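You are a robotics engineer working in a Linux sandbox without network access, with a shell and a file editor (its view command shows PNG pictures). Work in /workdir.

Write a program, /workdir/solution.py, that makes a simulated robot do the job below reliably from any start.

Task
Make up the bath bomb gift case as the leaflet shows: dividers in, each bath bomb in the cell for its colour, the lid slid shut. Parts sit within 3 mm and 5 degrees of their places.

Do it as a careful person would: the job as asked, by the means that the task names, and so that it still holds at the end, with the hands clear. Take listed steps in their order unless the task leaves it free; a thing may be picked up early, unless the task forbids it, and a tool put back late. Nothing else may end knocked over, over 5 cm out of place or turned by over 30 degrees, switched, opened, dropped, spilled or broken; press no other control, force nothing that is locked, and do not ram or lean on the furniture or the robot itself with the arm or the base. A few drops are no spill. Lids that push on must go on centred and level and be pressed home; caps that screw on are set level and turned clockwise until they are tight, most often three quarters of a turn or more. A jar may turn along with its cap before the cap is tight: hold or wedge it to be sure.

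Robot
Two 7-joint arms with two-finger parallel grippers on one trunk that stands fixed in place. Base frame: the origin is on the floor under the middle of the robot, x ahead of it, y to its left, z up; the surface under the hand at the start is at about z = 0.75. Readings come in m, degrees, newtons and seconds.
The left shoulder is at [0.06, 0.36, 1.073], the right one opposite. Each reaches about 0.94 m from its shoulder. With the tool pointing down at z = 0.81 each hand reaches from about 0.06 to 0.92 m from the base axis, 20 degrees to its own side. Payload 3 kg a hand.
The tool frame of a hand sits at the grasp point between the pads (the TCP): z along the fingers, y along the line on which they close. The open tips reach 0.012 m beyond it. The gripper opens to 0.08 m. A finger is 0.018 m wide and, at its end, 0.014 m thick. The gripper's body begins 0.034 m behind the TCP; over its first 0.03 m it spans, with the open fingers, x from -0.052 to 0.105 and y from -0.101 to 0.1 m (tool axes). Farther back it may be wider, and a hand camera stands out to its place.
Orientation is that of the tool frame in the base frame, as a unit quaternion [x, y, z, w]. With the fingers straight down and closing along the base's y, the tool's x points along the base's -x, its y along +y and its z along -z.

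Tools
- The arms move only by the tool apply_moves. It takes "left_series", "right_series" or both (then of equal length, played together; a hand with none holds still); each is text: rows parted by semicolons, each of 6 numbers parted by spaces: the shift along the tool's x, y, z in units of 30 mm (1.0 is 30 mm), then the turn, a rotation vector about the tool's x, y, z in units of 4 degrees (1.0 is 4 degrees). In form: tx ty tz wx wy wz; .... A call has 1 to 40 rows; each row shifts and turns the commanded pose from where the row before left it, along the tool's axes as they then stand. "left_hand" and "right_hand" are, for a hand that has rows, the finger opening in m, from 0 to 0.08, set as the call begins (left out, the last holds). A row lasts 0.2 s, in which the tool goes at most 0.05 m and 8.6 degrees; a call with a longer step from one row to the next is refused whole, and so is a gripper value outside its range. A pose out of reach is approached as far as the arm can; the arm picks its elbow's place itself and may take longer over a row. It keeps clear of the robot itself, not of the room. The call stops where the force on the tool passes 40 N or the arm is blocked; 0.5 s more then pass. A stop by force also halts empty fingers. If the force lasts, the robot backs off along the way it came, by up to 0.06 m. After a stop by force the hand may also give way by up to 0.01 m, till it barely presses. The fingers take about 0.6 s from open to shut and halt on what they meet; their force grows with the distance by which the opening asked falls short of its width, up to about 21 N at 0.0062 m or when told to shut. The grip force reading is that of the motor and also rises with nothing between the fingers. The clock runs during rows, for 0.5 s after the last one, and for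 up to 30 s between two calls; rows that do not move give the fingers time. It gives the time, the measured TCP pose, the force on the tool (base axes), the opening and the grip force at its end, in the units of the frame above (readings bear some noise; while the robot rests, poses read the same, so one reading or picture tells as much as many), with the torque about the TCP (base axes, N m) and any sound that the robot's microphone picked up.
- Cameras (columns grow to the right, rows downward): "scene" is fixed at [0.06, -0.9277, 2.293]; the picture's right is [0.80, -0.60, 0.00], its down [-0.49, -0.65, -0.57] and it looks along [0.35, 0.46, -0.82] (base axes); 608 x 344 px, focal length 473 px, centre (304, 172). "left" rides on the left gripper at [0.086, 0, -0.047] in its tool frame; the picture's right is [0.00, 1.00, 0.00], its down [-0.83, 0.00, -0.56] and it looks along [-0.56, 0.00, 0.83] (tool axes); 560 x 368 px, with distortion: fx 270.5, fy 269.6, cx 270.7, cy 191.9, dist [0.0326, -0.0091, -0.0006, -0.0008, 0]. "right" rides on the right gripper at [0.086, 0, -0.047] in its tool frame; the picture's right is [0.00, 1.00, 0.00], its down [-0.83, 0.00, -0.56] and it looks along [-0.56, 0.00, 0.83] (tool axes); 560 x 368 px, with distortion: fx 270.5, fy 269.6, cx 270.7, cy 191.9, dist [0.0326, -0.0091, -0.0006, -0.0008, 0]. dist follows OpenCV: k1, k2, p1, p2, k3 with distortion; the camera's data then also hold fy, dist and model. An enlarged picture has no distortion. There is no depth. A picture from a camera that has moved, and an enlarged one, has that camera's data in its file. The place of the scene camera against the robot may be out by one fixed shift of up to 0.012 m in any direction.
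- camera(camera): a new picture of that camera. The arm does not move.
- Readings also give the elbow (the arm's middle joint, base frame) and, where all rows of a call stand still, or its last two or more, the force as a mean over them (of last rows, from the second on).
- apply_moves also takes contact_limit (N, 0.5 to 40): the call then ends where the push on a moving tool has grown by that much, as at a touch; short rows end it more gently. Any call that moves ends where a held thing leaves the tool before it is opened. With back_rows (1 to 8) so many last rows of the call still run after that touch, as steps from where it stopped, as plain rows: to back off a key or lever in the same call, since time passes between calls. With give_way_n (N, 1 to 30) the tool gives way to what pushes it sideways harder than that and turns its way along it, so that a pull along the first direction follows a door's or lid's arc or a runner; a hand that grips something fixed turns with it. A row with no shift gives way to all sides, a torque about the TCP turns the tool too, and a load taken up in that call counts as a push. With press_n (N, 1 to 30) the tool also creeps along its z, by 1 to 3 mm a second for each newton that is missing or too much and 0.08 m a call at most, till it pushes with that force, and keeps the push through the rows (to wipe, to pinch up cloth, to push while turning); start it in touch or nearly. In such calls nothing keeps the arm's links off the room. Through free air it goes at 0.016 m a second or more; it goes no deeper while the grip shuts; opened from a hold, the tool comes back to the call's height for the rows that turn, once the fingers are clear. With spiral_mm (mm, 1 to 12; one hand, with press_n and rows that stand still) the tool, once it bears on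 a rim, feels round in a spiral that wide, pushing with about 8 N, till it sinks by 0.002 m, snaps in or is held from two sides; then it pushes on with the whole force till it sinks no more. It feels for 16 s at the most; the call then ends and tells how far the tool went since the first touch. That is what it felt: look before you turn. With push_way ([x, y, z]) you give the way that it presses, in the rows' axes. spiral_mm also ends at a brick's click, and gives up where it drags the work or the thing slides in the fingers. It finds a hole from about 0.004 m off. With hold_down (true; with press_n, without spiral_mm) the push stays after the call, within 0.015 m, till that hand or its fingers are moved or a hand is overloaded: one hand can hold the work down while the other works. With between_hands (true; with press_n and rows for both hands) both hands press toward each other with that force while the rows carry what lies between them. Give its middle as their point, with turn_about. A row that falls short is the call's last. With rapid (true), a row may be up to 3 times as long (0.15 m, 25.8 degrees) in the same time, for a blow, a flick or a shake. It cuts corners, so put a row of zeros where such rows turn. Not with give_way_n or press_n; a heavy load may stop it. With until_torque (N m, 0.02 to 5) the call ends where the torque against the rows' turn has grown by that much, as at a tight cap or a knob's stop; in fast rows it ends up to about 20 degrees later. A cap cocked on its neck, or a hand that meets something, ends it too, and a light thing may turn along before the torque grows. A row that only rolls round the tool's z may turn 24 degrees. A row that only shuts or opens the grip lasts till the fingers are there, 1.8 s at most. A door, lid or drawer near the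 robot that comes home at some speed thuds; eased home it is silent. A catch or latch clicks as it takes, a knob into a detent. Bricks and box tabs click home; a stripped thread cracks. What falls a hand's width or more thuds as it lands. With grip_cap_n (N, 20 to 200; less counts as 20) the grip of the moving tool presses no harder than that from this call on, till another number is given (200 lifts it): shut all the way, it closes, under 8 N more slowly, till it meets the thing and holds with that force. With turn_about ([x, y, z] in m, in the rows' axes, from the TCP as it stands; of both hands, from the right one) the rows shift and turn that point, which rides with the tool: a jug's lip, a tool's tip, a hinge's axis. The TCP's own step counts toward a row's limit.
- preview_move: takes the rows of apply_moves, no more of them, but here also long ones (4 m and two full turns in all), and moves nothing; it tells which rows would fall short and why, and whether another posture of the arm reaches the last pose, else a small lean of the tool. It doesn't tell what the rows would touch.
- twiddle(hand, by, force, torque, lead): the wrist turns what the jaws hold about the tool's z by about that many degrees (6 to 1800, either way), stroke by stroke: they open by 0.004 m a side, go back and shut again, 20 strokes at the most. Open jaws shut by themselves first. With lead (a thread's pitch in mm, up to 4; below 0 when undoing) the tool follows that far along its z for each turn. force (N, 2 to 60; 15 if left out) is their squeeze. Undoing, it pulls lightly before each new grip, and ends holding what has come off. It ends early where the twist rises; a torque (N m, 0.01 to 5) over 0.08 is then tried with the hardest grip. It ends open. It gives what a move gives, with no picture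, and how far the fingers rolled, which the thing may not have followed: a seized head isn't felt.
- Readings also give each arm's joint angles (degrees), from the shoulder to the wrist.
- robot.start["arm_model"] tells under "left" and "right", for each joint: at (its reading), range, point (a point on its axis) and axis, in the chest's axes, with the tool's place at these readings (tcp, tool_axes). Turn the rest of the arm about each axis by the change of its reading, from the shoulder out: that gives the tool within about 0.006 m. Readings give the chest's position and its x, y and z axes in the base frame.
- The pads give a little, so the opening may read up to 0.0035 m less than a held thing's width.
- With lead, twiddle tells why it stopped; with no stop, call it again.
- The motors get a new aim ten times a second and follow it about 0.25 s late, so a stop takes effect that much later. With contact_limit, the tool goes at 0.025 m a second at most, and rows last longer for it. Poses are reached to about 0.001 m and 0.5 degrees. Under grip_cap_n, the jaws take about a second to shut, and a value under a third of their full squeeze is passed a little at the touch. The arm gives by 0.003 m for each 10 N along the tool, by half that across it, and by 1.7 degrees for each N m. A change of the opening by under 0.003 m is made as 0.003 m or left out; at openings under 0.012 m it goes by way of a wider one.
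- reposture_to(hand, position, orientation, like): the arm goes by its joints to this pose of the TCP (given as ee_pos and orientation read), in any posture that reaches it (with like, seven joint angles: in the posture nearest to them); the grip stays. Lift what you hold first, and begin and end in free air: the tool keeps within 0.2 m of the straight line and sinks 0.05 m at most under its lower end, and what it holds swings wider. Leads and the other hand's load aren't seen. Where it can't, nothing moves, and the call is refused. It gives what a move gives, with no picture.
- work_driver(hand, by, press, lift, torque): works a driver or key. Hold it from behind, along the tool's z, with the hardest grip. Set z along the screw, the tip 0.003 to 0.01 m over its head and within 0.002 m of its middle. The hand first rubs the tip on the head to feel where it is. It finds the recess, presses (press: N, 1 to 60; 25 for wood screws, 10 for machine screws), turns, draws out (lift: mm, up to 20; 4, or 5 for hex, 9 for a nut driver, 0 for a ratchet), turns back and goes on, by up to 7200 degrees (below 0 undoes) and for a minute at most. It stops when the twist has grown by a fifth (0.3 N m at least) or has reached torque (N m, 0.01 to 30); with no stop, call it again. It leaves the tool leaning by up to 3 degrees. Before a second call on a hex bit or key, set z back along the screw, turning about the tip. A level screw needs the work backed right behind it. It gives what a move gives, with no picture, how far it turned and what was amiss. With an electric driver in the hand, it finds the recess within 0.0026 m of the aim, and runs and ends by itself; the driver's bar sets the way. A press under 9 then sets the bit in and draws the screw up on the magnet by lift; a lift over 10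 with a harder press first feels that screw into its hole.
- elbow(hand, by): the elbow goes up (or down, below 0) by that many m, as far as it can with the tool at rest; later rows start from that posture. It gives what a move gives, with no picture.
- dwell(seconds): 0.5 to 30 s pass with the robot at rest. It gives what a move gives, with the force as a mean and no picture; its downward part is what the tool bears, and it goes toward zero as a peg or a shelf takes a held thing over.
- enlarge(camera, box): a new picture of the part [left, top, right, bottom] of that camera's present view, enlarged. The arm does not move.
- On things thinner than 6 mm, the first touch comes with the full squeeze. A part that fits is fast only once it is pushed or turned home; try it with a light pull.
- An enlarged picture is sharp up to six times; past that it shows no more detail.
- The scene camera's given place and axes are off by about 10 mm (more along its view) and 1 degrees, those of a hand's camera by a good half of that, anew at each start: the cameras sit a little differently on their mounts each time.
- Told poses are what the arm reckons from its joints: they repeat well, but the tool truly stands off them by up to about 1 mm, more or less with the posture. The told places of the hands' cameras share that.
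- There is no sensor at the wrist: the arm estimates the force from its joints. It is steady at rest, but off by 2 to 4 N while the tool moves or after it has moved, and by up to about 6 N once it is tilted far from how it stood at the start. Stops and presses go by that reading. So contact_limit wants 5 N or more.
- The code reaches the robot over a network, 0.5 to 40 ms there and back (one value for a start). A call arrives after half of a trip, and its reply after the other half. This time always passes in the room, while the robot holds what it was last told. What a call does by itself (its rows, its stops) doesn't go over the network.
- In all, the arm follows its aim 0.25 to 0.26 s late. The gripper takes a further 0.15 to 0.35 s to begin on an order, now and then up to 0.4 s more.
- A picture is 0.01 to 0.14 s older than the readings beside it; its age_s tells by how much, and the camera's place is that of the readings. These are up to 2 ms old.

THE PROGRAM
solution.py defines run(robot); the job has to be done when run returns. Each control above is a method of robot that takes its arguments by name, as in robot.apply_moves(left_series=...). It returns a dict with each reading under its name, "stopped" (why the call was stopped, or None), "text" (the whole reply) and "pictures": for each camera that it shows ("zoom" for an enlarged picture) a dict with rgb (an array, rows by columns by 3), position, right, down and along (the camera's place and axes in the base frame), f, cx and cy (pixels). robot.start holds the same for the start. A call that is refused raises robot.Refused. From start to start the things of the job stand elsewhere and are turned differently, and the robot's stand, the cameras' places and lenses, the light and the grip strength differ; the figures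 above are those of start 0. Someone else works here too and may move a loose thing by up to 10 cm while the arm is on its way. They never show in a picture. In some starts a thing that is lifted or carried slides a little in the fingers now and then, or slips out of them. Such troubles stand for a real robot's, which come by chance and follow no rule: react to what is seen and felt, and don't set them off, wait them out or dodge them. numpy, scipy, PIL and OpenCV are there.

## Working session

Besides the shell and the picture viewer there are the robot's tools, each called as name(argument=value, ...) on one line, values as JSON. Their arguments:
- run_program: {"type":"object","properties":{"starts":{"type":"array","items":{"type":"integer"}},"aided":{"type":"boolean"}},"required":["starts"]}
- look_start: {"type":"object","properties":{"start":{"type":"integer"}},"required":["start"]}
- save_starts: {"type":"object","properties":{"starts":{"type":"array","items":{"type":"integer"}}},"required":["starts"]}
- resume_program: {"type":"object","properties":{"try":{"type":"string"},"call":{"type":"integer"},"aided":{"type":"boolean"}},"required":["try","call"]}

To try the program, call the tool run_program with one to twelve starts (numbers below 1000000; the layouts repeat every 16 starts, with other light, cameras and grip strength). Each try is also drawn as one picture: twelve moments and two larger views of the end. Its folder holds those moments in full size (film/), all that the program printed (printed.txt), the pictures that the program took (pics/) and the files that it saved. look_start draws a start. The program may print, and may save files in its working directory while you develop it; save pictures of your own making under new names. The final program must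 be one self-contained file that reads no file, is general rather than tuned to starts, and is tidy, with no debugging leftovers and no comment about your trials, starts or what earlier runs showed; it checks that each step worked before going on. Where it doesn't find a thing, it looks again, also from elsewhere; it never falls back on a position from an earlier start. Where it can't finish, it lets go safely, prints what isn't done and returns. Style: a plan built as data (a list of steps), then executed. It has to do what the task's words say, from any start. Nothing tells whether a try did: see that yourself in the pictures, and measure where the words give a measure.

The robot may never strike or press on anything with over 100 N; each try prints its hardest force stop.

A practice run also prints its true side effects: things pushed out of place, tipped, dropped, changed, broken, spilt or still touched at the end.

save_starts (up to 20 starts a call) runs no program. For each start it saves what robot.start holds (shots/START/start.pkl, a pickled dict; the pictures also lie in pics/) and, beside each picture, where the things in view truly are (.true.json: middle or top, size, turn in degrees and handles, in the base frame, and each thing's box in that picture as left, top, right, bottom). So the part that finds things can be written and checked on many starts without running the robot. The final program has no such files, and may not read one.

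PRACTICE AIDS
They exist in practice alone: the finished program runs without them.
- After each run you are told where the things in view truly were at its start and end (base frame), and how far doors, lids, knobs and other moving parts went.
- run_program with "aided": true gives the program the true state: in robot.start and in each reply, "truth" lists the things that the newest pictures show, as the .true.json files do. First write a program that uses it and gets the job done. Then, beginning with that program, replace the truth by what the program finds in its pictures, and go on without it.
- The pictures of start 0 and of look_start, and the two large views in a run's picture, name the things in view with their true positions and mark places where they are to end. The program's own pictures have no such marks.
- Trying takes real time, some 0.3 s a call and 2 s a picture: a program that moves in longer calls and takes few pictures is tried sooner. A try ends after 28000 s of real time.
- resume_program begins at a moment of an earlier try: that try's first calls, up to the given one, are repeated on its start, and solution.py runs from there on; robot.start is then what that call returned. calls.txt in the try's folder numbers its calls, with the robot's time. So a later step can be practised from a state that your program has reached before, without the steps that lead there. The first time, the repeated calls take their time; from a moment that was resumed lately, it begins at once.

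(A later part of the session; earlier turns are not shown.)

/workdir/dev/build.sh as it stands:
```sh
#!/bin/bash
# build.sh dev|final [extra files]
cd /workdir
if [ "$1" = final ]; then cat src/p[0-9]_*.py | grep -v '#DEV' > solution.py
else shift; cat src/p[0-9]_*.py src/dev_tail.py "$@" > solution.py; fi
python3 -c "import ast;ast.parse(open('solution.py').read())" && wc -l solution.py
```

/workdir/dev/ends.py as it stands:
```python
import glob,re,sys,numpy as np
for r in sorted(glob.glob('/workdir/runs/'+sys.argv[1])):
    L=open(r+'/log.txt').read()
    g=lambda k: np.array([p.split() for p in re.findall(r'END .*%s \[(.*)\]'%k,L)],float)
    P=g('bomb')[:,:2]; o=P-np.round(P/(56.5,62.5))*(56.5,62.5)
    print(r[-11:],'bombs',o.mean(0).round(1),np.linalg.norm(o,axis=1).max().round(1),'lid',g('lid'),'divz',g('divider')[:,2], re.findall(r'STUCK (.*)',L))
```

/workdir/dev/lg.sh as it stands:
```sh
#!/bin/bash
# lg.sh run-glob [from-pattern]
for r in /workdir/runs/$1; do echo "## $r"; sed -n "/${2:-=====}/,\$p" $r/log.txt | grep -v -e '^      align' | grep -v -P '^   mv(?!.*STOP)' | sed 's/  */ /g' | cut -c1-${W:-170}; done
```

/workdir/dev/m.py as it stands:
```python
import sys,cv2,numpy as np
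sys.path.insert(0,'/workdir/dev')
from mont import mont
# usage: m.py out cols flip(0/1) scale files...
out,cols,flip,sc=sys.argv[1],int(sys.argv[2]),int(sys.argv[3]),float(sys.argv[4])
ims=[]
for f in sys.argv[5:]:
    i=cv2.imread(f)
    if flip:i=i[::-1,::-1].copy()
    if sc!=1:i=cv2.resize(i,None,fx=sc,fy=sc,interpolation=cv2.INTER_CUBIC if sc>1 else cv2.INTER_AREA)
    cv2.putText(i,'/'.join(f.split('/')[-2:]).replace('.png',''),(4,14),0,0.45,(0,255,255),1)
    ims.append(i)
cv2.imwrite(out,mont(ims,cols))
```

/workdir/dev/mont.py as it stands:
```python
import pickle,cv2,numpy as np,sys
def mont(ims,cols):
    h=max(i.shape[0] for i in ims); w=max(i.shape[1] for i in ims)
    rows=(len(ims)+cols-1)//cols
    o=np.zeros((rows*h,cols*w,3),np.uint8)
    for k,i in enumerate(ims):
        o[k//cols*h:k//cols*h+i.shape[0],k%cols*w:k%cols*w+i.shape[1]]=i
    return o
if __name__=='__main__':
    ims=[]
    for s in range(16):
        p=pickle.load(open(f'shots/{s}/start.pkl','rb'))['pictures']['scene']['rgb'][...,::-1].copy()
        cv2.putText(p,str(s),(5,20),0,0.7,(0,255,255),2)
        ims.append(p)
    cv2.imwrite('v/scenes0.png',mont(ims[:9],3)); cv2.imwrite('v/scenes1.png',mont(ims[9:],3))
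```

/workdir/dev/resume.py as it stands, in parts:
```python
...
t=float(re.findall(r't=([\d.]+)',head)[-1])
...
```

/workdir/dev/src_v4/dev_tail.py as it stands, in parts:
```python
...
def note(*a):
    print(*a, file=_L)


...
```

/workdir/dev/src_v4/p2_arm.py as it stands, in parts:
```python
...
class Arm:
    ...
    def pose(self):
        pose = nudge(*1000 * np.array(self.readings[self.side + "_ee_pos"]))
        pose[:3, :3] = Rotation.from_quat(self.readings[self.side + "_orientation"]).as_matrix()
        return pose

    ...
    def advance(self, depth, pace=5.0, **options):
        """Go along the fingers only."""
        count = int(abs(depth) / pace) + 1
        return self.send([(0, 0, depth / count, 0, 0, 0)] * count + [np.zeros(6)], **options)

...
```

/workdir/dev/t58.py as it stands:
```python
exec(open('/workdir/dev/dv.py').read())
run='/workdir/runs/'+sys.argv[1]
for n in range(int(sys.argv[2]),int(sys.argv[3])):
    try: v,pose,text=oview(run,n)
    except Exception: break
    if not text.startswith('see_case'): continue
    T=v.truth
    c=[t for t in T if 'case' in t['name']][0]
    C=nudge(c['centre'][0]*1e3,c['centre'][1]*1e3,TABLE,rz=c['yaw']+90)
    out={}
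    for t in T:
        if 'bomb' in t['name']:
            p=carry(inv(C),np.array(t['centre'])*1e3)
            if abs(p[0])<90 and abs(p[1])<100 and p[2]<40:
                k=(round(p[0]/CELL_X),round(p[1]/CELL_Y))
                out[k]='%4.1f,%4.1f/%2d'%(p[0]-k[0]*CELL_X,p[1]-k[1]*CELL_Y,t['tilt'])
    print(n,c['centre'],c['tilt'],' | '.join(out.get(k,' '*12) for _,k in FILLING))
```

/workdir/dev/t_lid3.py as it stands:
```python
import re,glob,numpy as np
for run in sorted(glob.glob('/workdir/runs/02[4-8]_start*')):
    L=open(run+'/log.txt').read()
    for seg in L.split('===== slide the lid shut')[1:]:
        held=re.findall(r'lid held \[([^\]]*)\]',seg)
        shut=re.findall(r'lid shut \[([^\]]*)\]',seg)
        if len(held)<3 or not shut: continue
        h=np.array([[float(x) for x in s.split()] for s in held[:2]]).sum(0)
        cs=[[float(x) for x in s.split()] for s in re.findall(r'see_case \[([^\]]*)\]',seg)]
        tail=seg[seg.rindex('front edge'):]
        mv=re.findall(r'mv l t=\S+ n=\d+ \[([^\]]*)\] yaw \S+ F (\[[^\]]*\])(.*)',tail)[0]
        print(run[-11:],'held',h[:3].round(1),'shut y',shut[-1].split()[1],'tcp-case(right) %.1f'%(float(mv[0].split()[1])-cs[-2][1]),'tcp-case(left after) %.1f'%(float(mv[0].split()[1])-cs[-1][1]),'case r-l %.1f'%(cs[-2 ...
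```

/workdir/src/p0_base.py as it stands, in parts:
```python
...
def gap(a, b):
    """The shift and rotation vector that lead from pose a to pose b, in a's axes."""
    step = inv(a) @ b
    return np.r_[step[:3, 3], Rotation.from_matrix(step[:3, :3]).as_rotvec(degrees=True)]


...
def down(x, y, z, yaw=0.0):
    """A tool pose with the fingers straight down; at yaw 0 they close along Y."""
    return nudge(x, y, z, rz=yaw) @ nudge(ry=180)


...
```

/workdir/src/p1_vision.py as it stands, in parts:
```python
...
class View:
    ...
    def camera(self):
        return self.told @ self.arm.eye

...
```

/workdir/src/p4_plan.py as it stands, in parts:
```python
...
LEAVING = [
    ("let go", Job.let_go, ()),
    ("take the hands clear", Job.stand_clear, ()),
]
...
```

```bash
cd /workdir; python3 dev/ends.py '030*' | cut -c1-200; W=170 dev/lg.sh '030_*71' 'fit the far long' | head -120
```

```text
030_start50 bombs [0.  0.4] 1.1 lid [[ 1.  2. 63.]] divz [21. 21. 21. 21.] []
030_start58 bombs [-0.4  0.7] 1.6 lid [[ 0.  2. 63.]] divz [21. 21. 21. 21.] []
030_start65 bombs [0.3 0.3] 1.6 lid [[ 0.  2. 63.]] divz [21. 21. 21. 21.] []
030_start69 bombs [0.5 0.6] 1.9 lid [[ 0.1  2.  63. ]] divz [21. 21. 21. 21.] []
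030_start70 bombs [-0.1 -0.2] 1.5 lid [[-0.  1. 63.]] divz [21. 21. 21. 21.] []
030_start71 bombs [12.  11.7] 32.1 lid [[-173.1    2.1   32. ]] divz [81. 20. 57. 20.] ['the divider met something on its way down', 'the case was not found', 'the case was not found', 'the case was n
030_start72 bombs [-0.3  1.1] 2.1 lid [[-1.  2. 63.]] divz [21. 21. 21. 21.] []
030_start73 bombs [1.1 0.8] 1.8 lid [[ 0.  2. 63.]] divz [21. 21. 21. 21.] []
030_start74 bombs [ 0.7 -2.1] 3.4 lid [[ 0.  1. 63.]] divz [21. 21. 21. 21.] []
030_start78 bombs [0.  0.4] 1.6 lid [[ 1.  1. 63.]] divz [21. 21. 21. 21.] []
030_start79 bombs [-0.2  0.3] 1.9 lid [[ 0.  2. 63.]] divz [21. 21. 21. 21.] []
030_start80 bombs [0.3 0. ] 1.1 lid [[ 1.  1. 63.]] divz [21. 21. 21. 21.] []
## /workdir/runs/030_start71
===== fit the far long divider
divider [-0.9 -0.7 -0.2 -0. -0. 0. ] [739.12 352.05 785.81] yaw 3.19 sup 0.82 #014
 TRUTH in hand long divider [-23.0, -1.0, 1.0] 0
divider [-0.1 -0.9 -0.3 -0. -0. 0.4] [704.07 351.86 785.7 ] yaw 3.63 sup 0.86 #015
 TRUTH in hand long divider [-21.0, -0.0, 2.0] 0
held [ 0.23 0.17 -0.57 -0.02 -0. -0.03] [704.15 351.99 903.72] yaw 3.37 sup 0.87 #016
see_case [653.56 72.1 750.03] yaw 0.12 sup 0.93 #017
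see_case [653.62 72.01 750.12] yaw 0.12 sup 0.93 #018
see_case [653.54 72.41 749.79] yaw 0.12 sup 0.89 #019
in case [1. 0.9] [681.95 72.46 787.72] yaw 0.14 sup 0.75 #020
===== fit the near long divider
divider [ 3.1 -2.3 -0. -0. 0. -0. ] [735.23 352.49 785.98] yaw 3.58 sup 0.82 #021
held [ 0.26 -0.18 -0.09 -0.12 0. -0.04] [735.54 352.5 903.54] yaw 3.53 sup 0.81 #022
see_case [653.4 72.27 749.79] yaw 0.15 sup 0.99 #023
see_case [653.55 72.32 750.1 ] yaw 0.20 sup 0.99 #024
 mv l t=130.2 n=10 [626.3 93.3 792.8] yaw -89.7 F [-0.2, -0.1, -1.0] open 3.6 38.6 STOP stopped in row 9 (left hand): the force on the tool changed by as much as was aske
STUCK the divider met something on its way down
===== fit the near long divider
 TRUTH in hand long divider [-21.0, -0.0, -0.0] 4
 mv l t=144.3 n=14 [735.2 373. 830.9] yaw -86.4 F [-1.7, 1.1, 0.8] open 3.6 39.2 STOP stopped in row 3 (left hand): the force on the tool changed by as much as was asked;
find_case [ 616.75 -157.78 748.19] yaw 0.73 sup 0.46 #025
find_case [ 627.93 -174.47 748.65] yaw 0.12 sup 0.49 #026
find_case [629.97 46.16 753.83] yaw -1.41 sup 0.35 #027
find_case [ 617.27 -157.16 746.65] yaw -0.04 sup 0.44 #028
STUCK the case was not found
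===== fit the near long divider
find_case [ 615.77 -183.96 750.39] yaw 0.24 sup 0.41 #029
find_case [ 628.27 -174.9 748.34] yaw 0.11 sup 0.46 #030
find_case [634.61 45.12 752.57] yaw -1.04 sup 0.37 #031
find_case [ 616.45 -156.2 747.52] yaw -0.16 sup 0.44 #032
STUCK the case was not found
===== fit the near long divider
find_case [ 615.89 -170.42 749.98] yaw 0.39 sup 0.43 #033
find_case [ 627.88 -174.59 748.53] yaw 0.17 sup 0.49 #034
find_case [631.02 46.56 754.12] yaw -0.35 sup 0.36 #035
find_case [ 618.37 -158.18 745.76] yaw 0.32 sup 0.49 #036
STUCK the case was not found
===== fit the near long divider
find_case [ 616.19 -170.84 749.58] yaw 0.38 sup 0.44 #037
find_case [ 627.98 -174.22 748.57] yaw 0.22 sup 0.51 #038
find_case [630.98 46.01 753.25] yaw -0.52 sup 0.35 #039
find_case [ 615.5 -154.89 748.08] yaw -0.35 sup 0.46 #040
STUCK the case was not found
===== let go
===== take the hands clear
END wooden gift case [ 0. 0. 69.] -87.0 3
END long divider [-27. 0.4 81. ] -86.0 5
END short divider [29.1 1.5 20. ] -87.0 7
END long divider [28.1 0.5 57. ] -87.0 3
END short divider [ 1.1 0.9 20. ] -87.0 6
END pink bath bomb [-210.2 -476.7 30. ] -90.0 0
END pink bath bomb [-213.7 -542.6 30. ] -90.0 0
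END yellow bath bomb [-217.1 -608.5 30. ] -90.0 0
END blue bath bomb [-144.3 -480.1 30. ] -90.0 0
END yellow bath bomb [-147.8 -546. 30. ] -90.0 0
END pink bath bomb [-151.2 -611.9 30. ] -90.0 0
END blue bath bomb [ -78.4 -483.6 30. ] -90.0 0
END blue bath bomb [-112.7 -717.1 22. ] 100.0 0
END yellow bath bomb [ -85.3 -615.4 30. ] -90.0 0
END sliding lid [-173.1 2.1 32. ] -87.0 0
END grey kit tray [-112.2 -0.1 11. ] -87.0 0
end
```

```bash
cd /workdir; W=190 dev/lg.sh '030_*74' 'check all' | head -70; python3 dev/t58.py 030_start74 76 130
```

```text
## /workdir/runs/030_start74
===== check all the cells
see_case [687.01 -96.71 749.41] yaw -0.11 sup 0.93 #080
cells [('p', (1, 0)), ('p', (0, -1)), ('p', (-1, 1)), ('b', (0, 0)), ('b', (-1, -1)), ('b', (1, 1)), ('y', (0, 1)), ('y', (-1, 0)), ('y', (1, -1))] #081
offsets [[0.9, -0.7], [0.8, -0.8], [-0.3, -0.1], [-0.5, 0.2], [0.6, 0.6], [-0.4, 0.2], [0.6, -0.4], [-0.3, 0.3], [0.7, -0.3]]
===== slide the lid shut
lid [624.98 167.63 771.5 ] yaw 0.13 sup 0.98 #082
 TRUTH in hand sliding lid [1.0, -94.0, 7.0] 0
see_case [687.44 -96.63 750.26] yaw -0.11 sup 0.94 #083
lid held [ 0.08 0.37 -0.14 0.05 -0.21 -0.01] [687.83 100.7 831.92] yaw 0.12 sup 0.94 #084
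see_case [687.45 -96.43 750.01] yaw -0.09 sup 0.94 #085
lid held [-0.14 -0.43 -1.79 -0.23 -0.17 -0.03] [687.06 100.68 815.67] yaw -0.37 sup 0.94 #086
see_case [687.44 -96.48 750.11] yaw -0.09 sup 0.94 #087
lid held [ 0.16 0.16 1.4 -0.3 0.15 0.06] [687.85 79.96 803.74] yaw 0.03 sup 0.95 #088
front edge 76.1 53.3
see_case [686.99 -98.16 750.09] yaw -0.08 sup 0.86 #089
lid shut [ 0.47 -0.4 -0.48 0.06 0.17 0.01] [687.41 -97.02 802.61] yaw -0.06 sup 0.96 #090
===== push the tray back
tray [774.8 167.42 750. ] yaw 0.24 sup 0.98 #091
tray [774.68 167.1 749.98] yaw 0.33 sup 0.76 #092
===== let go
===== take the hands clear
END wooden gift case [ 0. 0. 31.] -90.0 0
END long divider [-28. 0. 21.] -90.0 0
END short divider [ 0. 31. 21.] 0.0 0
END long divider [28. -1. 21.] -90.0 0
END short divider [ 0. -32. 21.] 0.0 0
END pink bath bomb [58. -3. 27.] -58.0 4
END pink bath bomb [-55. 60. 27.] -58.0 3
END yellow bath bomb [-56. -2. 27.] -89.0 2
END blue bath bomb [ 0. -2. 27.] -119.0 3
END yellow bath bomb [ 1. 60. 27.] -89.0 3
END pink bath bomb [ 0. -64. 27.] -154.0 3
END blue bath bomb [58. 61. 27.] -63.0 4
END blue bath bomb [-57. -64. 27.] -89.0 3
END yellow bath bomb [ 57. -65. 27.] 169.0 6
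END sliding lid [ 0. 1. 63.] -90.0 0
END white kit tray [ 28. -249. 9.] -89.0 0
end
77 [0.687, -0.096, 0.781] 0  1.5,-1.0/ 0 |  0.5,-0.5/ 0 |  0.0,-0.5/ 1 |  0.0, 0.0/ 0 |  0.5, 0.5/ 1 | -0.5, 0.5/ 1 |  1.0,-0.5/ 0 | -0.5, 0.0/ 1 |             
79 [0.687, -0.096, 0.781] 0  1.5,-1.0/ 0 |  0.5,-0.5/ 0 |  0.0,-0.5/ 1 |  0.0, 0.0/ 0 |  0.5, 0.5/ 1 | -0.5, 0.5/ 1 |  1.0,-0.5/ 0 | -0.5, 0.0/ 1 |  0.5,-0.5/ 4
80 [0.687, -0.096, 0.781] 0  1.5,-1.0/ 0 |  0.5,-0.5/ 0 |  0.0,-0.5/ 1 |  0.0, 0.0/ 0 |  0.5, 0.5/ 1 | -0.5, 0.5/ 1 |  1.0,-0.5/ 0 | -0.5, 0.0/ 1 |  0.5,-0.5/ 4
83 [0.687, -0.096, 0.781] 0  1.5,-1.0/ 0 |  0.5,-0.5/ 0 |  0.0,-0.5/ 1 |  0.0, 0.0/ 0 |  0.5, 0.5/ 1 | -0.5, 0.5/ 1 |  1.0,-0.5/ 0 | -0.5, 0.0/ 1 |  0.5,-0.5/ 4
85 [0.687, -0.096, 0.781] 0  1.5,-1.0/ 0 |  0.5,-0.5/ 0 |  0.0,-0.5/ 1 |  0.0, 0.0/ 0 |  0.5, 0.5/ 1 | -0.5, 0.5/ 1 |  1.0,-0.5/ 0 | -0.5, 0.0/ 1 |  0.5,-0.5/ 4
87 [0.687, -0.096, 0.781] 0  1.5,-1.0/ 0 |  0.5,-0.5/ 0 |  0.0,-0.5/ 1 |  0.0, 0.0/ 0 |  0.5, 0.5/ 1 | -0.5, 0.5/ 1 |  1.0,-0.5/ 0 | -0.5, 0.0/ 1 |  0.5,-0.5/ 4
89 [0.687, -0.098, 0.781] 0  1.5,-3.0/ 4 |  1.5,-2.5/ 3 |  0.0,-1.5/ 3 |  0.0,-2.0/ 3 |  1.5,-1.5/ 4 | -0.5,-1.5/ 3 |  1.0,-2.5/ 3 |  0.5,-2.0/ 2 |  0.5,-2.5/ 6
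```

```bash
cd /workdir; awk '/fit the near long/{f=1} f' runs/030_start71/log.txt | head -60 | cut -c1-260; grep -n "calibrated" runs/030_start71/log.txt
```

```text
===== fit the near long divider
   mv l t=106.8 n=10 [679.7 388.6 855.9] yaw -86.5 F [0.2, 1.1, -0.8] open 11.1 0.1  
divider [ 3.1 -2.3 -0.  -0.   0.  -0. ] [735.23 352.49 785.98] yaw 3.58 sup 0.82  #021
   mv l t=108.5 n=5 [734.  373.1 802.3] yaw -86.4 F [-0.5, 1.6, 0.9] open 11.1 0.0  
      align [ 0.2   0.19  0.44 -0.13 -0.12 -0.02]
   mv l t=110.8 n=9 [733.8 373.5 771.8] yaw -86.4 F [-0.6, 2.3, 0.4] open 11.1 0.1  
   mv l t=112.8 n=5 [733.9 373.4 771.8] yaw -86.4 F [-0.4, 2.1, 0.4] open 3.6 38.9  
   mv l t=115.5 n=11 [734.  373.5 889.7] yaw -86.4 F [-1.0, 1.5, -0.7] open 3.6 38.9  
held [ 0.26 -0.18 -0.09 -0.12  0.   -0.04] [735.54 352.5  903.54] yaw 3.53 sup 0.81  #022
   mv l t=118.9 n=14 [626.2  93.6 888.8] yaw -89.7 F [-0.2, 2.1, -0.4] open 3.6 39.5  
see_case [653.4   72.27 749.79] yaw 0.15 sup 0.99  #023
   mv l t=120.3 n=4 [624.   93.6 836.5] yaw -90.0 F [-0.7, 0.9, 0.2] open 3.6 39.6  
see_case [653.55  72.32 750.1 ] yaw 0.20 sup 0.99  #024
      align [-0.46  0.92 -0.3  -0.03  0.05 -0.27]
   mv l t=122.0 n=5 [625.3  93.6 836.8] yaw -90.0 F [-0.9, -0.6, -0.5] open 3.6 38.7  
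      align [-0.18 -0.15 -0.32 -0.04  0.03 -0.29]
   mv l t=124.8 n=11 [625.1  93.7 807.8] yaw -90.0 F [-0.6, -0.5, 2.2] open 3.6 39.2  
      align [-0.47  0.13 -0.52 -0.06  0.03 -0.27]
   mv l t=126.3 n=5 [625.3  93.8 807.8] yaw -89.5 F [0.1, 0.1, 1.7] open 3.6 39.0  
      align [-0.69 -0.06 -0.36 -0.05  0.01  0.26]
   mv l t=127.8 n=5 [625.3  93.8 807.5] yaw -89.7 F [-0.4, 0.8, 2.1] open 3.6 39.3  
      align [-0.58 -0.06 -0.64 -0.07  0.02  0.06]
   mv l t=130.2 n=10 [626.3  93.3 792.8] yaw -89.7 F [-0.2, -0.1, -1.0] open 3.6 38.6 STOP stopped in row 9 (left hand): the force on the tool changed by as much as was asked; the c 
STUCK the divider met something on its way down
===== fit the near long divider
   mv l t=132.9 n=11 [624.8  92.3 890.5] yaw -89.8 F [-1.2, 1.7, -2.8] open 3.6 38.9  
   mv l t=136.9 n=17 [735.  372.7 832.6] yaw -86.6 F [1.1, 1.8, 2.3] open 3.6 39.1  
      TRUTH in hand long divider [-21.0, -0.0, -0.0] 4
      align [ 0.24 -0.77  1.19  0.28  0.29 -0.13]
   mv l t=138.4 n=5 [734.  373.2 832.8] yaw -86.2 F [-1.4, 0.7, 1.9] open 3.6 39.1  
      align [-0.49  0.26  1.19  0.4   0.15  0.23]
   mv l t=140.0 n=5 [733.9 373.1 832.7] yaw -86.4 F [-1.2, 0.4, 1.3] open 3.6 38.6  
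      align [-0.35  0.3   0.96  0.08  0.27  0.05]
   mv l t=141.5 n=5 [733.9 373.  832.6] yaw -86.4 F [-1.4, 0.4, 1.9] open 3.6 38.9  
      align [-0.32  0.29  0.93  0.1   0.31  0.05]
   mv l t=143.1 n=5 [734.  372.9 832.5] yaw -86.4 F [-1.7, 1.2, 3.4] open 3.6 39.0  
      align [-0.19  0.2   0.87  0.09  0.34  0.05]
   mv l t=144.3 n=14 [735.2 373.  830.9] yaw -86.4 F [-1.7, 1.1, 0.8] open 3.6 39.2 STOP stopped in row 3 (left hand): the force on the tool changed by as much as was asked; the c 
   mv l t=146.4 n=4 [735.  372.9 831.1] yaw -86.4 F [-1.7, 0.5, 0.4] open 11.6 0.0  
   mv l t=147.7 n=4 [734.9 373.2 869.9] yaw -86.4 F [0.5, -0.7, 0.6] open 11.6 0.0  
   mv l t=151.1 n=14 [ 499.1  101.1 1121.3] yaw -0.1 F [-0.4, 0.8, 1.1] open 79.7 0.1  
find_case [ 616.75 -157.78  748.19] yaw 0.73 sup 0.46  #025
   mv l t=153.3 n=6 [ 499.7  -50.  1119.5] yaw 0.1 F [-0.3, 0.6, 0.6] open 79.7 0.0  
find_case [ 627.93 -174.47  748.65] yaw 0.12 sup 0.49  #026
   mv l t=156.1 n=9 [ 601.3  200.3 1121.1] yaw 0.0 F [-0.4, -0.1, 0.5] open 79.7 0.0  
find_case [629.97  46.16 753.83] yaw -1.41 sup 0.35  #027
   mv l t=158.6 n=8 [ 398.9   99.7 1119.4] yaw -0.0 F [0.5, 0.7, -0.5] open 79.7 0.1  
find_case [ 617.27 -157.16  746.65] yaw -0.04 sup 0.44  #028
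STUCK the case was not found
===== fit the near long divider
   mv l t=160.4 n=4 [ 500.5  100.1 1119.8] yaw -0.1 F [-1.6, 0.8, 0.7] open 79.7 0.0  
find_case [ 615.77 -183.96  750.39] yaw 0.24 sup 0.41  #029
   mv l t=162.6 n=6 [ 499.3  -49.9 1119.5] yaw 0.1 F [-0.2, 0.9, 0.3] open 79.7 0.1  
find_case [ 628.27 -174.9   748.34] yaw 0.11 sup 0.46  #030
   mv l t=165.3 n=9 [ 600.8  199.8 1120.3] yaw 0.0 F [0.1, -0.6, -0.1] open 79.7 0.0  
find_case [634.61  45.12 752.57] yaw -1.04 sup 0.37  #031
   mv l t=167.9 n=8 [ 399.5  100.1 1119.5] yaw -0.0 F [0.7, 1.4, -0.5] open 79.7 0.1  
find_case [ 616.45 -156.2   747.52] yaw -0.16 sup 0.44  #032
STUCK the case was not found
===== fit the near long divider
14:calibrated left eye [ 2.43  2.16  8.8  -0.46  0.28 -0.69] miss 0.6 [724.25  71.1  750.  ] yaw 15.63  
36:calibrated right eye [ 2.67  1.86  6.88  0.22  0.16 -0.13] miss 0.5 [652.24  71.1  750.  ] yaw -0.15  
```

```bash
cd /workdir; awk '/slide the lid/{f=1} f' runs/030_start74/log.txt | head -32 | cut -c1-200; python3 dev/t_lid3.py >/dev/null; sed -i "s/02\[4-8\]_start\*/'+sys.argv[1]+'/; 1s/import re/import sys,re/" dev/t_lid3.py; python3 dev/t_lid3.py '030*'
```

```text
===== slide the lid shut
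   mv r t=417.8 n=14 [ 449.2 -429.6 1079.4] yaw 0.2 F [0.1, 0.7, 0.7] open 80.0 0.1  
   mv l t=420.7 n=11 [591.7 166.2 945.3] yaw 0.2 F [3.8, 2.5, -1.0] open 80.0 0.1  
lid [624.98 167.63 771.5 ] yaw 0.13 sup 0.98  #082
   mv l t=422.8 n=7 [625.6 262.2 814.1] yaw -0.0 F [2.9, 2.2, 0.1] open 28.4 0.1  
   mv l t=424.5 n=2 [625.  262.2 788.8] yaw -0.0 F [3.1, 3.5, 1.1] open 28.4 0.0  
   mv l t=426.4 n=5 [625.  262.2 788.9] yaw -0.0 F [2.9, 2.9, 1.0] open 12.6 44.0  
   mv l t=428.3 n=7 [624.9 262.3 851. ] yaw -0.0 F [3.6, 1.3, -1.3] open 12.6 44.1  
   mv l t=430.5 n=8 [687.7 194.7 848.7] yaw -0.0 F [2.4, 1.9, -0.9] open 12.6 44.7  
   mv r t=434.0 n=15 [647.1 -27.3 989.8] yaw 44.5 F [1.4, 0.5, -0.4] open 80.0 0.0  
      TRUTH in hand sliding lid [1.0, -94.0, 7.0] 0
see_case [687.44 -96.63 750.26] yaw -0.11 sup 0.94  #083
lid held [ 0.08  0.37 -0.14  0.05 -0.21 -0.01] [687.83 100.7  831.92] yaw 0.12 sup 0.94  #084
   mv l t=436.0 n=3 [688.  195.3 835. ] yaw -0.5 F [4.0, 1.1, -2.2] open 12.6 44.0  
see_case [687.45 -96.43 750.01] yaw -0.09 sup 0.94  #085
lid held [-0.14 -0.43 -1.79 -0.23 -0.17 -0.03] [687.06 100.68 815.67] yaw -0.37 sup 0.94  #086
   mv l t=440.4 n=16 [687.9 194.8 821.7] yaw -0.1 F [3.4, 0.3, -0.7] open 12.6 44.0  
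   mv l t=442.4 n=7 [688.  174.2 822.8] yaw -0.1 F [3.5, 0.7, -1.3] open 12.6 43.9  
see_case [687.44 -96.48 750.11] yaw -0.09 sup 0.94  #087
lid held [ 0.16  0.16  1.4  -0.3   0.15  0.06] [687.85  79.96 803.74] yaw 0.03 sup 0.95  #088
front edge 76.1 53.3
   mv r t=446.6 n=15 [ 452.2 -431.6 1079. ] yaw 0.3 F [1.6, 0.7, -0.2] open 80.0 0.1  
   mv l t=454.4 n=7 [687.6  -3.4 822.6] yaw -0.1 F [3.2, 2.5, -7.5] open 12.6 44.6  
   mv l t=456.1 n=4 [687.7  -3.4 822.4] yaw -0.1 F [2.1, 2.0, -1.1] open 24.6 0.1  
   mv l t=457.4 n=4 [687.6  -3.8 862.4] yaw -0.1 F [1.7, 2.1, -0.4] open 24.6 0.1  
   mv l t=459.2 n=6 [653.9 -96.4 978.5] yaw -0.3 F [1.2, 0.9, 1.1] open 79.8 0.3  
see_case [686.99 -98.16 750.09] yaw -0.08 sup 0.86  #089
lid shut [ 0.47 -0.4  -0.48  0.06  0.17  0.01] [687.41 -97.02 802.61] yaw -0.06 sup 0.96  #090
===== push the tray back
   mv l t=463.6 n=16 [526.1 165.  804.3] yaw -89.7 F [3.1, 1.8, 0.7] open 35.6 0.1  
   mv l t=465.6 n=2 [525.9 164.1 773.4] yaw -89.7 F [2.6, 1.2, 2.0] open 35.6 0.1  
   mv l t=467.5 n=5 [526.  164.1 773.4] yaw -89.8 F [3.2, 1.0, 2.0] open 2.8 44.0  
030_start50 held [-0.4  2.2 -1.8] shut y -0.32 tcp-case(right) 93.4 tcp-case(left after) 95.0 case r-l 1.6 [-0.1, 2.0, -4.2] False front edge 75.1 52.0
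030_start58 held [ 1.6  0.4 -1. ] shut y -0.46 tcp-case(right) 94.8 tcp-case(left after) 95.3 case r-l 0.5 [-0.2, 3.2, -3.1] False front edge 75.3 52.3
030_start65 held [ 0.1  1.7 -0.6] shut y -0.41 tcp-case(right) 94.2 tcp-case(left after) 95.0 case r-l 0.8 [-0.9, 3.7, -1.0] False front edge 75.4 52.3
030_start69 held [ 0.1  1.7 -0.9] shut y -0.36 tcp-case(right) 93.7 tcp-case(left after) 96.2 case r-l 2.5 [-1.2, 3.9, -0.6] False front edge 75.2 51.9
030_start70 held [-0.1  0.4 -1.1] shut y -0.48 tcp-case(right) 94.5 tcp-case(left after) 95.0 case r-l 0.4 [2.3, 3.8, -0.2] False front edge 74.7 52.9
030_start72 held [-1.   1.2 -0.7] shut y -0.64 tcp-case(right) 94.2 tcp-case(left after) 95.7 case r-l 1.5 [2.2, -1.0, -4.1] False front edge 75.3 52.9
030_start73 held [ 0.4 -0.4 -0.6] shut y -0.28 tcp-case(right) 94.2 tcp-case(left after) 95.2 case r-l 1.0 [1.3, 4.2, -3.0] False front edge 75.8 52.0
030_start74 held [-0.1 -0.1 -1.9] shut y -0.4 tcp-case(right) 93.1 tcp-case(left after) 94.8 case r-l 1.7 [3.2, 2.5, -7.5] False front edge 76.1 53.3
030_start78 held [0.5 1.8 0.2] shut y -0.62 tcp-case(right) 94.5 tcp-case(left after) 95.5 case r-l 1.1 [0.5, -0.2, -1.0] False front edge 75.4 52.7
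030_start79 held [-0.2  1.8 -0.7] shut y -0.45 tcp-case(right) 93.7 tcp-case(left after) 95.0 case r-l 1.3 [-2.0, 2.7, -3.6] False front edge 75.0 52.3
030_start80 held [0.1 2.9 0.1] shut y -0.41 tcp-case(right) 93.9 tcp-case(left after) 95.8 case r-l 1.9 [0.2, 3.3, 2.7] False front edge 75.1 52.0
```

```bash
cd /workdir; awk '$2>118 && $2<134' runs/030_start71/calls.txt | cut -c1-420; cd runs/030_start71; python3 ../../dev/m.py ../../v/a.png 2 0 1.4 o019.jpg o020.jpg o022.jpg o024.jpg
```

```text
94 118.9 s apply_moves
95 118.9 s enlarge
96 120.3 s apply_moves
97 120.4 s enlarge
98 120.5 s enlarge
99 122.0 s apply_moves
100 122.0 s enlarge
101 124.8 s apply_moves
102 124.8 s enlarge
103 126.3 s apply_moves
104 126.3 s enlarge
105 127.8 s apply_moves
106 127.9 s enlarge
107 130.2 s apply_moves
108 132.9 s apply_moves
```

View /workdir/v/a.png

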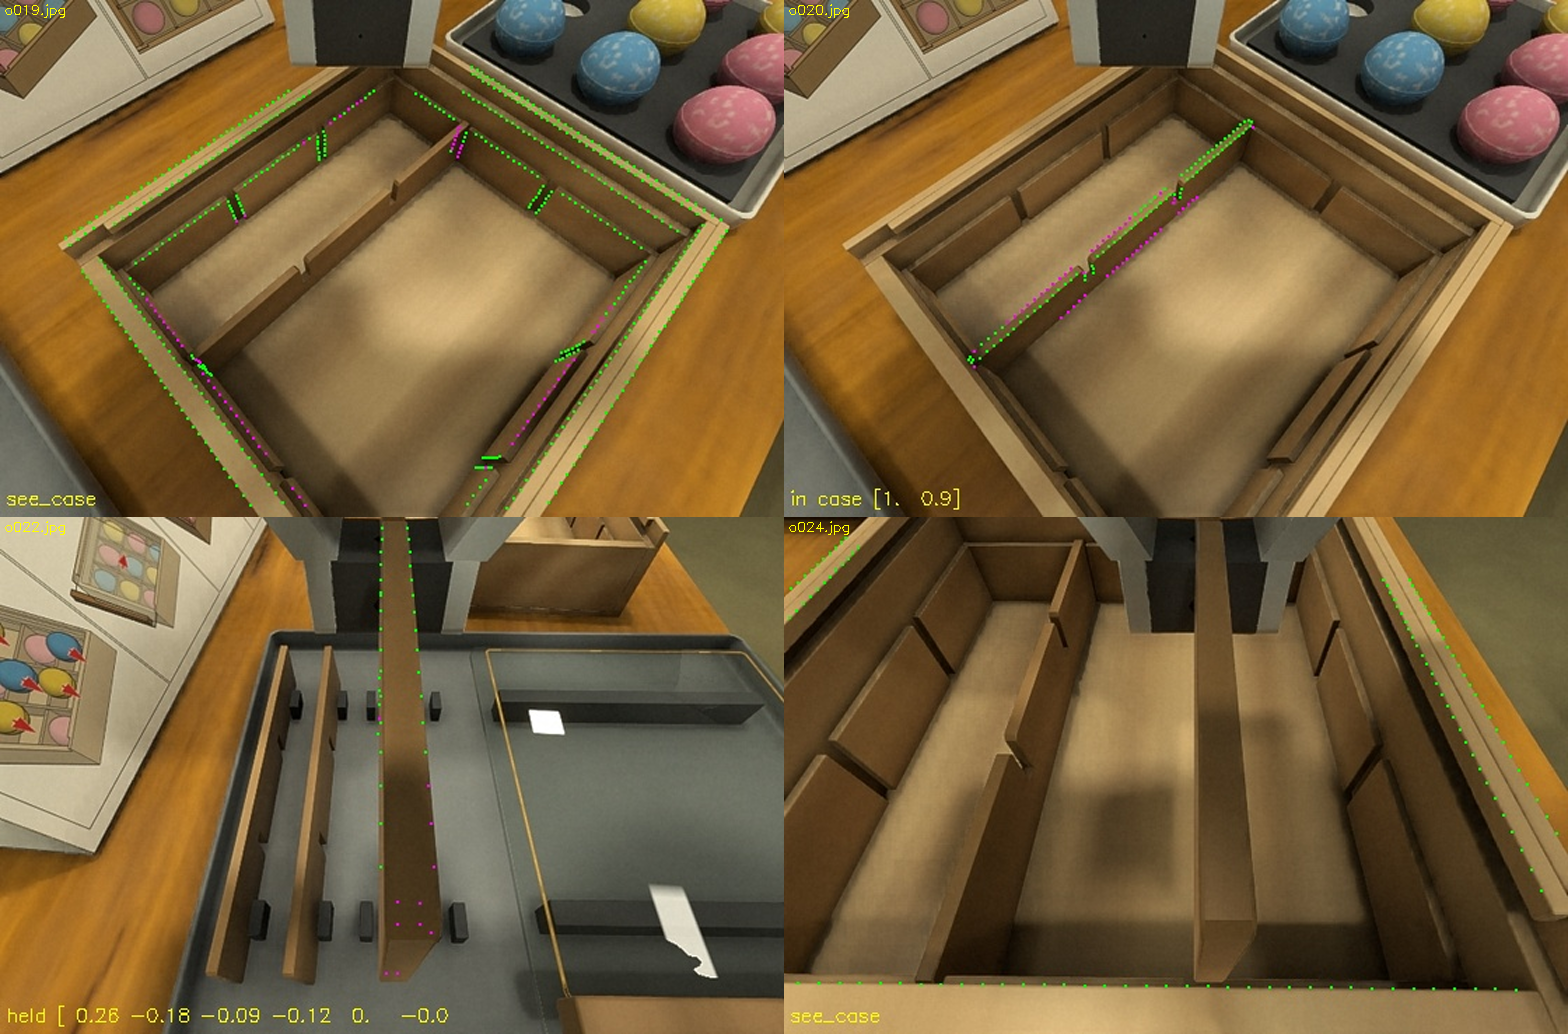

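```bash
cd /workdir; cat > dev/x5.py <<'E'
def _rep(job, tag):
    a = job.left; r = a.robot.dwell(seconds=0.6); a.readings.update(r)
    p = a.robot.camera(camera="left"); T = p["truth"]
    g = lambda n: [(t["centre"], t["yaw"], t["tilt"]) for t in T if n in t["name"]]
    note("S", tag, a.pose[:3, 3].round(2), gap(down(*a.pose[:3, 3], -90), a.pose)[3:].round(2), r["left_wrist_force"], r["left_ft_torque"], g("case"), g("long"))
def _exp(job):
    a = job.left; _rep(job, "start")
    for k in range(8):
        ok = a.advance(3, pace=3.1); _rep(job, k)
        if a.readings["left_wrist_force"][2] > 25: break
    for k in range(8):
        ok = a.advance(-3, pace=3.1); _rep(job, -k)
PLAN = [("exp", _exp, ())]; LEAVING = []
TRIES = 1
E
python3 dev/resume.py 030_start71 'fit the near long divider' dev/x5.py
```

```text
1326 solution.py
call 83
```

resume_program(try="030_start71", call=106, aided=true)

```text
start 71: the program ran to its end; ended at 162 s after 53 calls; force stops 0; side effects: gift long0 is still touched; picture: runs/031_start71/film.png
truly, at the start (base frame, m): wooden gift case middle [0.724, 0.069, 0.781], turned -75.0 degrees; long divider middle [0.767, 0.352, 0.77], turned -87.0 degrees; short divider middle [0.823, 0.355, 0.77], turned -87.0 degrees; long divider middle [0.739, 0.351, 0.77], turned -87.0 degrees; short divider middle [0.795, 0.354, 0.77], turned -87.0 degrees; pink bath bomb middle [0.579, -0.134, 0.78], turned -90.0 degrees; pink bath bomb middle [0.579, -0.2, 0.78], turned -90.0 degrees; yellow bath bomb middle [0.579, -0.266, 0.78], turned -90.0 degrees; blue bath bomb middle [0.645, -0.134, 0.78], turned -90.0 degrees; yellow bath bomb middle [0.645, -0.2, 0.78], turned -90.0 degrees; pink bath bomb middle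 [0.645, -0.266, 0.78], turned -90.0 degrees; blue bath bomb middle [0.711, -0.134, 0.78], turned -90.0 degrees; blue bath bomb middle [0.689, -0.369, 0.772], turned 100.0 degrees; yellow bath bomb middle [0.711, -0.266, 0.78], turned -90.0 degrees; sliding lid middle [0.623, 0.347, 0.782], turned -87.0 degrees; grey kit tray middle [0.683, 0.348, 0.761], turned -87.0 degrees
truly, at the end (base frame, m): wooden gift case middle [0.653, 0.072, 0.781], turned -90.0 degrees; long divider middle [0.625, 0.072, 0.805], turned -90.0 degrees; short divider middle [0.792, 0.356, 0.77], turned -87.0 degrees; long divider middle [0.682, 0.072, 0.771], turned -90.0 degrees; short divider middle [0.765, 0.354, 0.77], turned -87.0 degrees; pink bath bomb middle [0.579, -0.134, 0.78], turned -90.0 degrees; pink bath bomb middle [0.579, -0.2, 0.78], turned -90.0 degrees; yellow bath bomb middle [0.579, -0.266, 0.78], turned -90.0 degrees; blue bath bomb middle [0.645, -0.134, 0.78], turned -90.0 degrees; yellow bath bomb middle [0.645, -0.2, 0.78], turned -90.0 degrees; pink bath bomb middle [0.645, -0.266, 0.78], turned -90.0 degrees; blue bath bomb middle [0.711, -0.134, 0.78], turned -90.0 degrees; blue bath bomb middle [0.689, -0.369, 0.772], turned 100.0 degrees; yellow bath bomb middle [0.711, -0.266, 0.78], turned -90.0 degrees; sliding lid middle [0.591, 0.346, 0.782], turned -87.0 degrees; grey kit tray middle [0.652, 0.347, 0.761], turned -87.0 degrees
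```

```bash
cd /workdir; grep "^S" runs/031_start71/log.txt | cut -c1-260
```

```text
S start [625.6  93.8 807.5] [-0.    0.16 -0.32] [-0.5, 0.7, 2.2] [-0.05, 0.16, 0.06] [([0.653, 0.072, 0.781], -90.0, 0)] [([0.625, 0.073, 0.806], -90.0, 0), ([0.682, 0.072, 0.771], -90.0, 0)]
S 0 [625.6  93.9 805. ] [-0.    0.16 -0.32] [-0.3, 1.3, 1.6] [-0.08, 0.08, 0.08] [([0.653, 0.072, 0.781], -90.0, 0)] [([0.625, 0.073, 0.803], -90.0, 0), ([0.682, 0.072, 0.771], -90.0, 0)]
S 1 [625.4  93.8 802.2] [-0.    0.16 -0.32] [-0.2, 1.5, 2.2] [-0.14, 0.11, 0.09] [([0.653, 0.072, 0.781], -90.0, 0)] [([0.625, 0.073, 0.8], -90.0, 0), ([0.682, 0.072, 0.771], -90.0, 0)]
S 2 [625.3  93.8 799. ] [-0.    0.16 -0.16] [-1.6, 1.8, 1.5] [-0.25, 0.08, 0.05] [([0.653, 0.072, 0.781], -90.0, 0)] [([0.625, 0.073, 0.797], -90.0, 0), ([0.682, 0.072, 0.771], -90.0, 0)]
S 3 [625.1  93.8 795.6] [-0.    0.16 -0.16] [-1.2, 1.4, 1.7] [-0.01, 0.14, 0.01] [([0.653, 0.072, 0.781], -90.0, 0)] [([0.625, 0.073, 0.794], -90.0, 0), ([0.682, 0.072, 0.771], -90.0, 0)]
S 4 [625.2  93.7 793.4] [-0.    0.16 -0.16] [-1.5, 1.4, 1.7] [-0.11, 0.13, 0.01] [([0.653, 0.072, 0.781], -90.0, 0)] [([0.625, 0.073, 0.791], -90.0, 0), ([0.682, 0.072, 0.771], -90.0, 0)]
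S 5 [625.3  93.5 789.6] [-0.    0.16 -0.32] [-2.3, 1.2, 2.2] [-0.12, 0.05, -0.08] [([0.653, 0.072, 0.781], -90.0, 0)] [([0.625, 0.072, 0.788], -90.0, 0), ([0.682, 0.072, 0.771], -90.0, 0)]
S 6 [625.2  93.5 787.1] [-0.    0.16 -0.32] [-1.9, 1.4, 2.7] [-0.17, 0.02, 0.03] [([0.653, 0.072, 0.781], -90.0, 0)] [([0.625, 0.072, 0.785], -90.0, 0), ([0.682, 0.072, 0.771], -90.0, 0)]
S 7 [624.9  93.6 783.9] [-0.    0.16 -0.32] [-2.4, 1.4, 2.6] [-0.16, -0.14, 0.04] [([0.653, 0.072, 0.781], -90.0, 0)] [([0.625, 0.072, 0.782], -90.0, 0), ([0.682, 0.072, 0.771], -90.0, 0)]
S 0 [625.2  93.7 787. ] [-0.    0.16 -0.32] [-0.9, 1.6, 0.5] [-0.04, -0.01, -0.16] [([0.653, 0.072, 0.781], -90.0, 0)] [([0.625, 0.072, 0.785], -90.0, 0), ([0.682, 0.072, 0.771], -90.0, 0)]
S -1 [625.3  93.5 789.2] [-0.    0.16 -0.32] [-1.3, 1.8, 0.5] [-0.04, -0.09, -0.18] [([0.653, 0.072, 0.781], -90.0, 0)] [([0.625, 0.072, 0.787], -90.0, 0), ([0.682, 0.072, 0.771], -90.0, 0)]
S -2 [625.2  93.4 792.7] [-0.    0.16 -0.32] [-0.2, 1.5, -0.5] [-0.1, 0.18, -0.15] [([0.653, 0.072, 0.781], -90.0, 0)] [([0.625, 0.072, 0.791], -90.0, 0), ([0.682, 0.072, 0.771], -90.0, 0)]
S -3 [625.3  93.3 796.1] [-0.    0.16 -0.32] [-0.1, 1.8, -1.8] [-0.16, 0.14, -0.07] [([0.653, 0.072, 0.781], -90.0, 0)] [([0.625, 0.072, 0.794], -90.0, 0), ([0.682, 0.072, 0.771], -90.0, 0)]
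S -4 [625.3  93.5 798.6] [-0.    0.16 -0.32] [0.0, 2.2, -2.1] [-0.11, 0.1, -0.08] [([0.653, 0.072, 0.781], -90.0, 0)] [([0.625, 0.072, 0.797], -90.0, 0), ([0.682, 0.072, 0.771], -90.0, 0)]
S -5 [625.1  93.5 801.8] [-0.    0.16 -0.32] [0.1, 1.9, -2.2] [-0.19, 0.14, -0.02] [([0.653, 0.072, 0.781], -90.0, 0)] [([0.625, 0.072, 0.8], -90.0, 0), ([0.682, 0.072, 0.771], -90.0, 0)]
S -6 [625.   93.2 804.6] [-0.    0.16 -0.32] [0.0, 2.2, -2.5] [-0.2, 0.21, -0.08] [([0.653, 0.072, 0.781], -90.0, 0)] [([0.625, 0.072, 0.803], -90.0, 0), ([0.682, 0.072, 0.771], -90.0, 0)]
S -7 [625.1  93.5 807.4] [-0.    0.16 -0.32] [-0.3, 2.0, -1.6] [-0.26, 0.19, -0.14] [([0.653, 0.072, 0.781], -90.0, 0)] [([0.625, 0.072, 0.805], -90.0, 0), ([0.682, 0.072, 0.771], -90.0, 0)]
```

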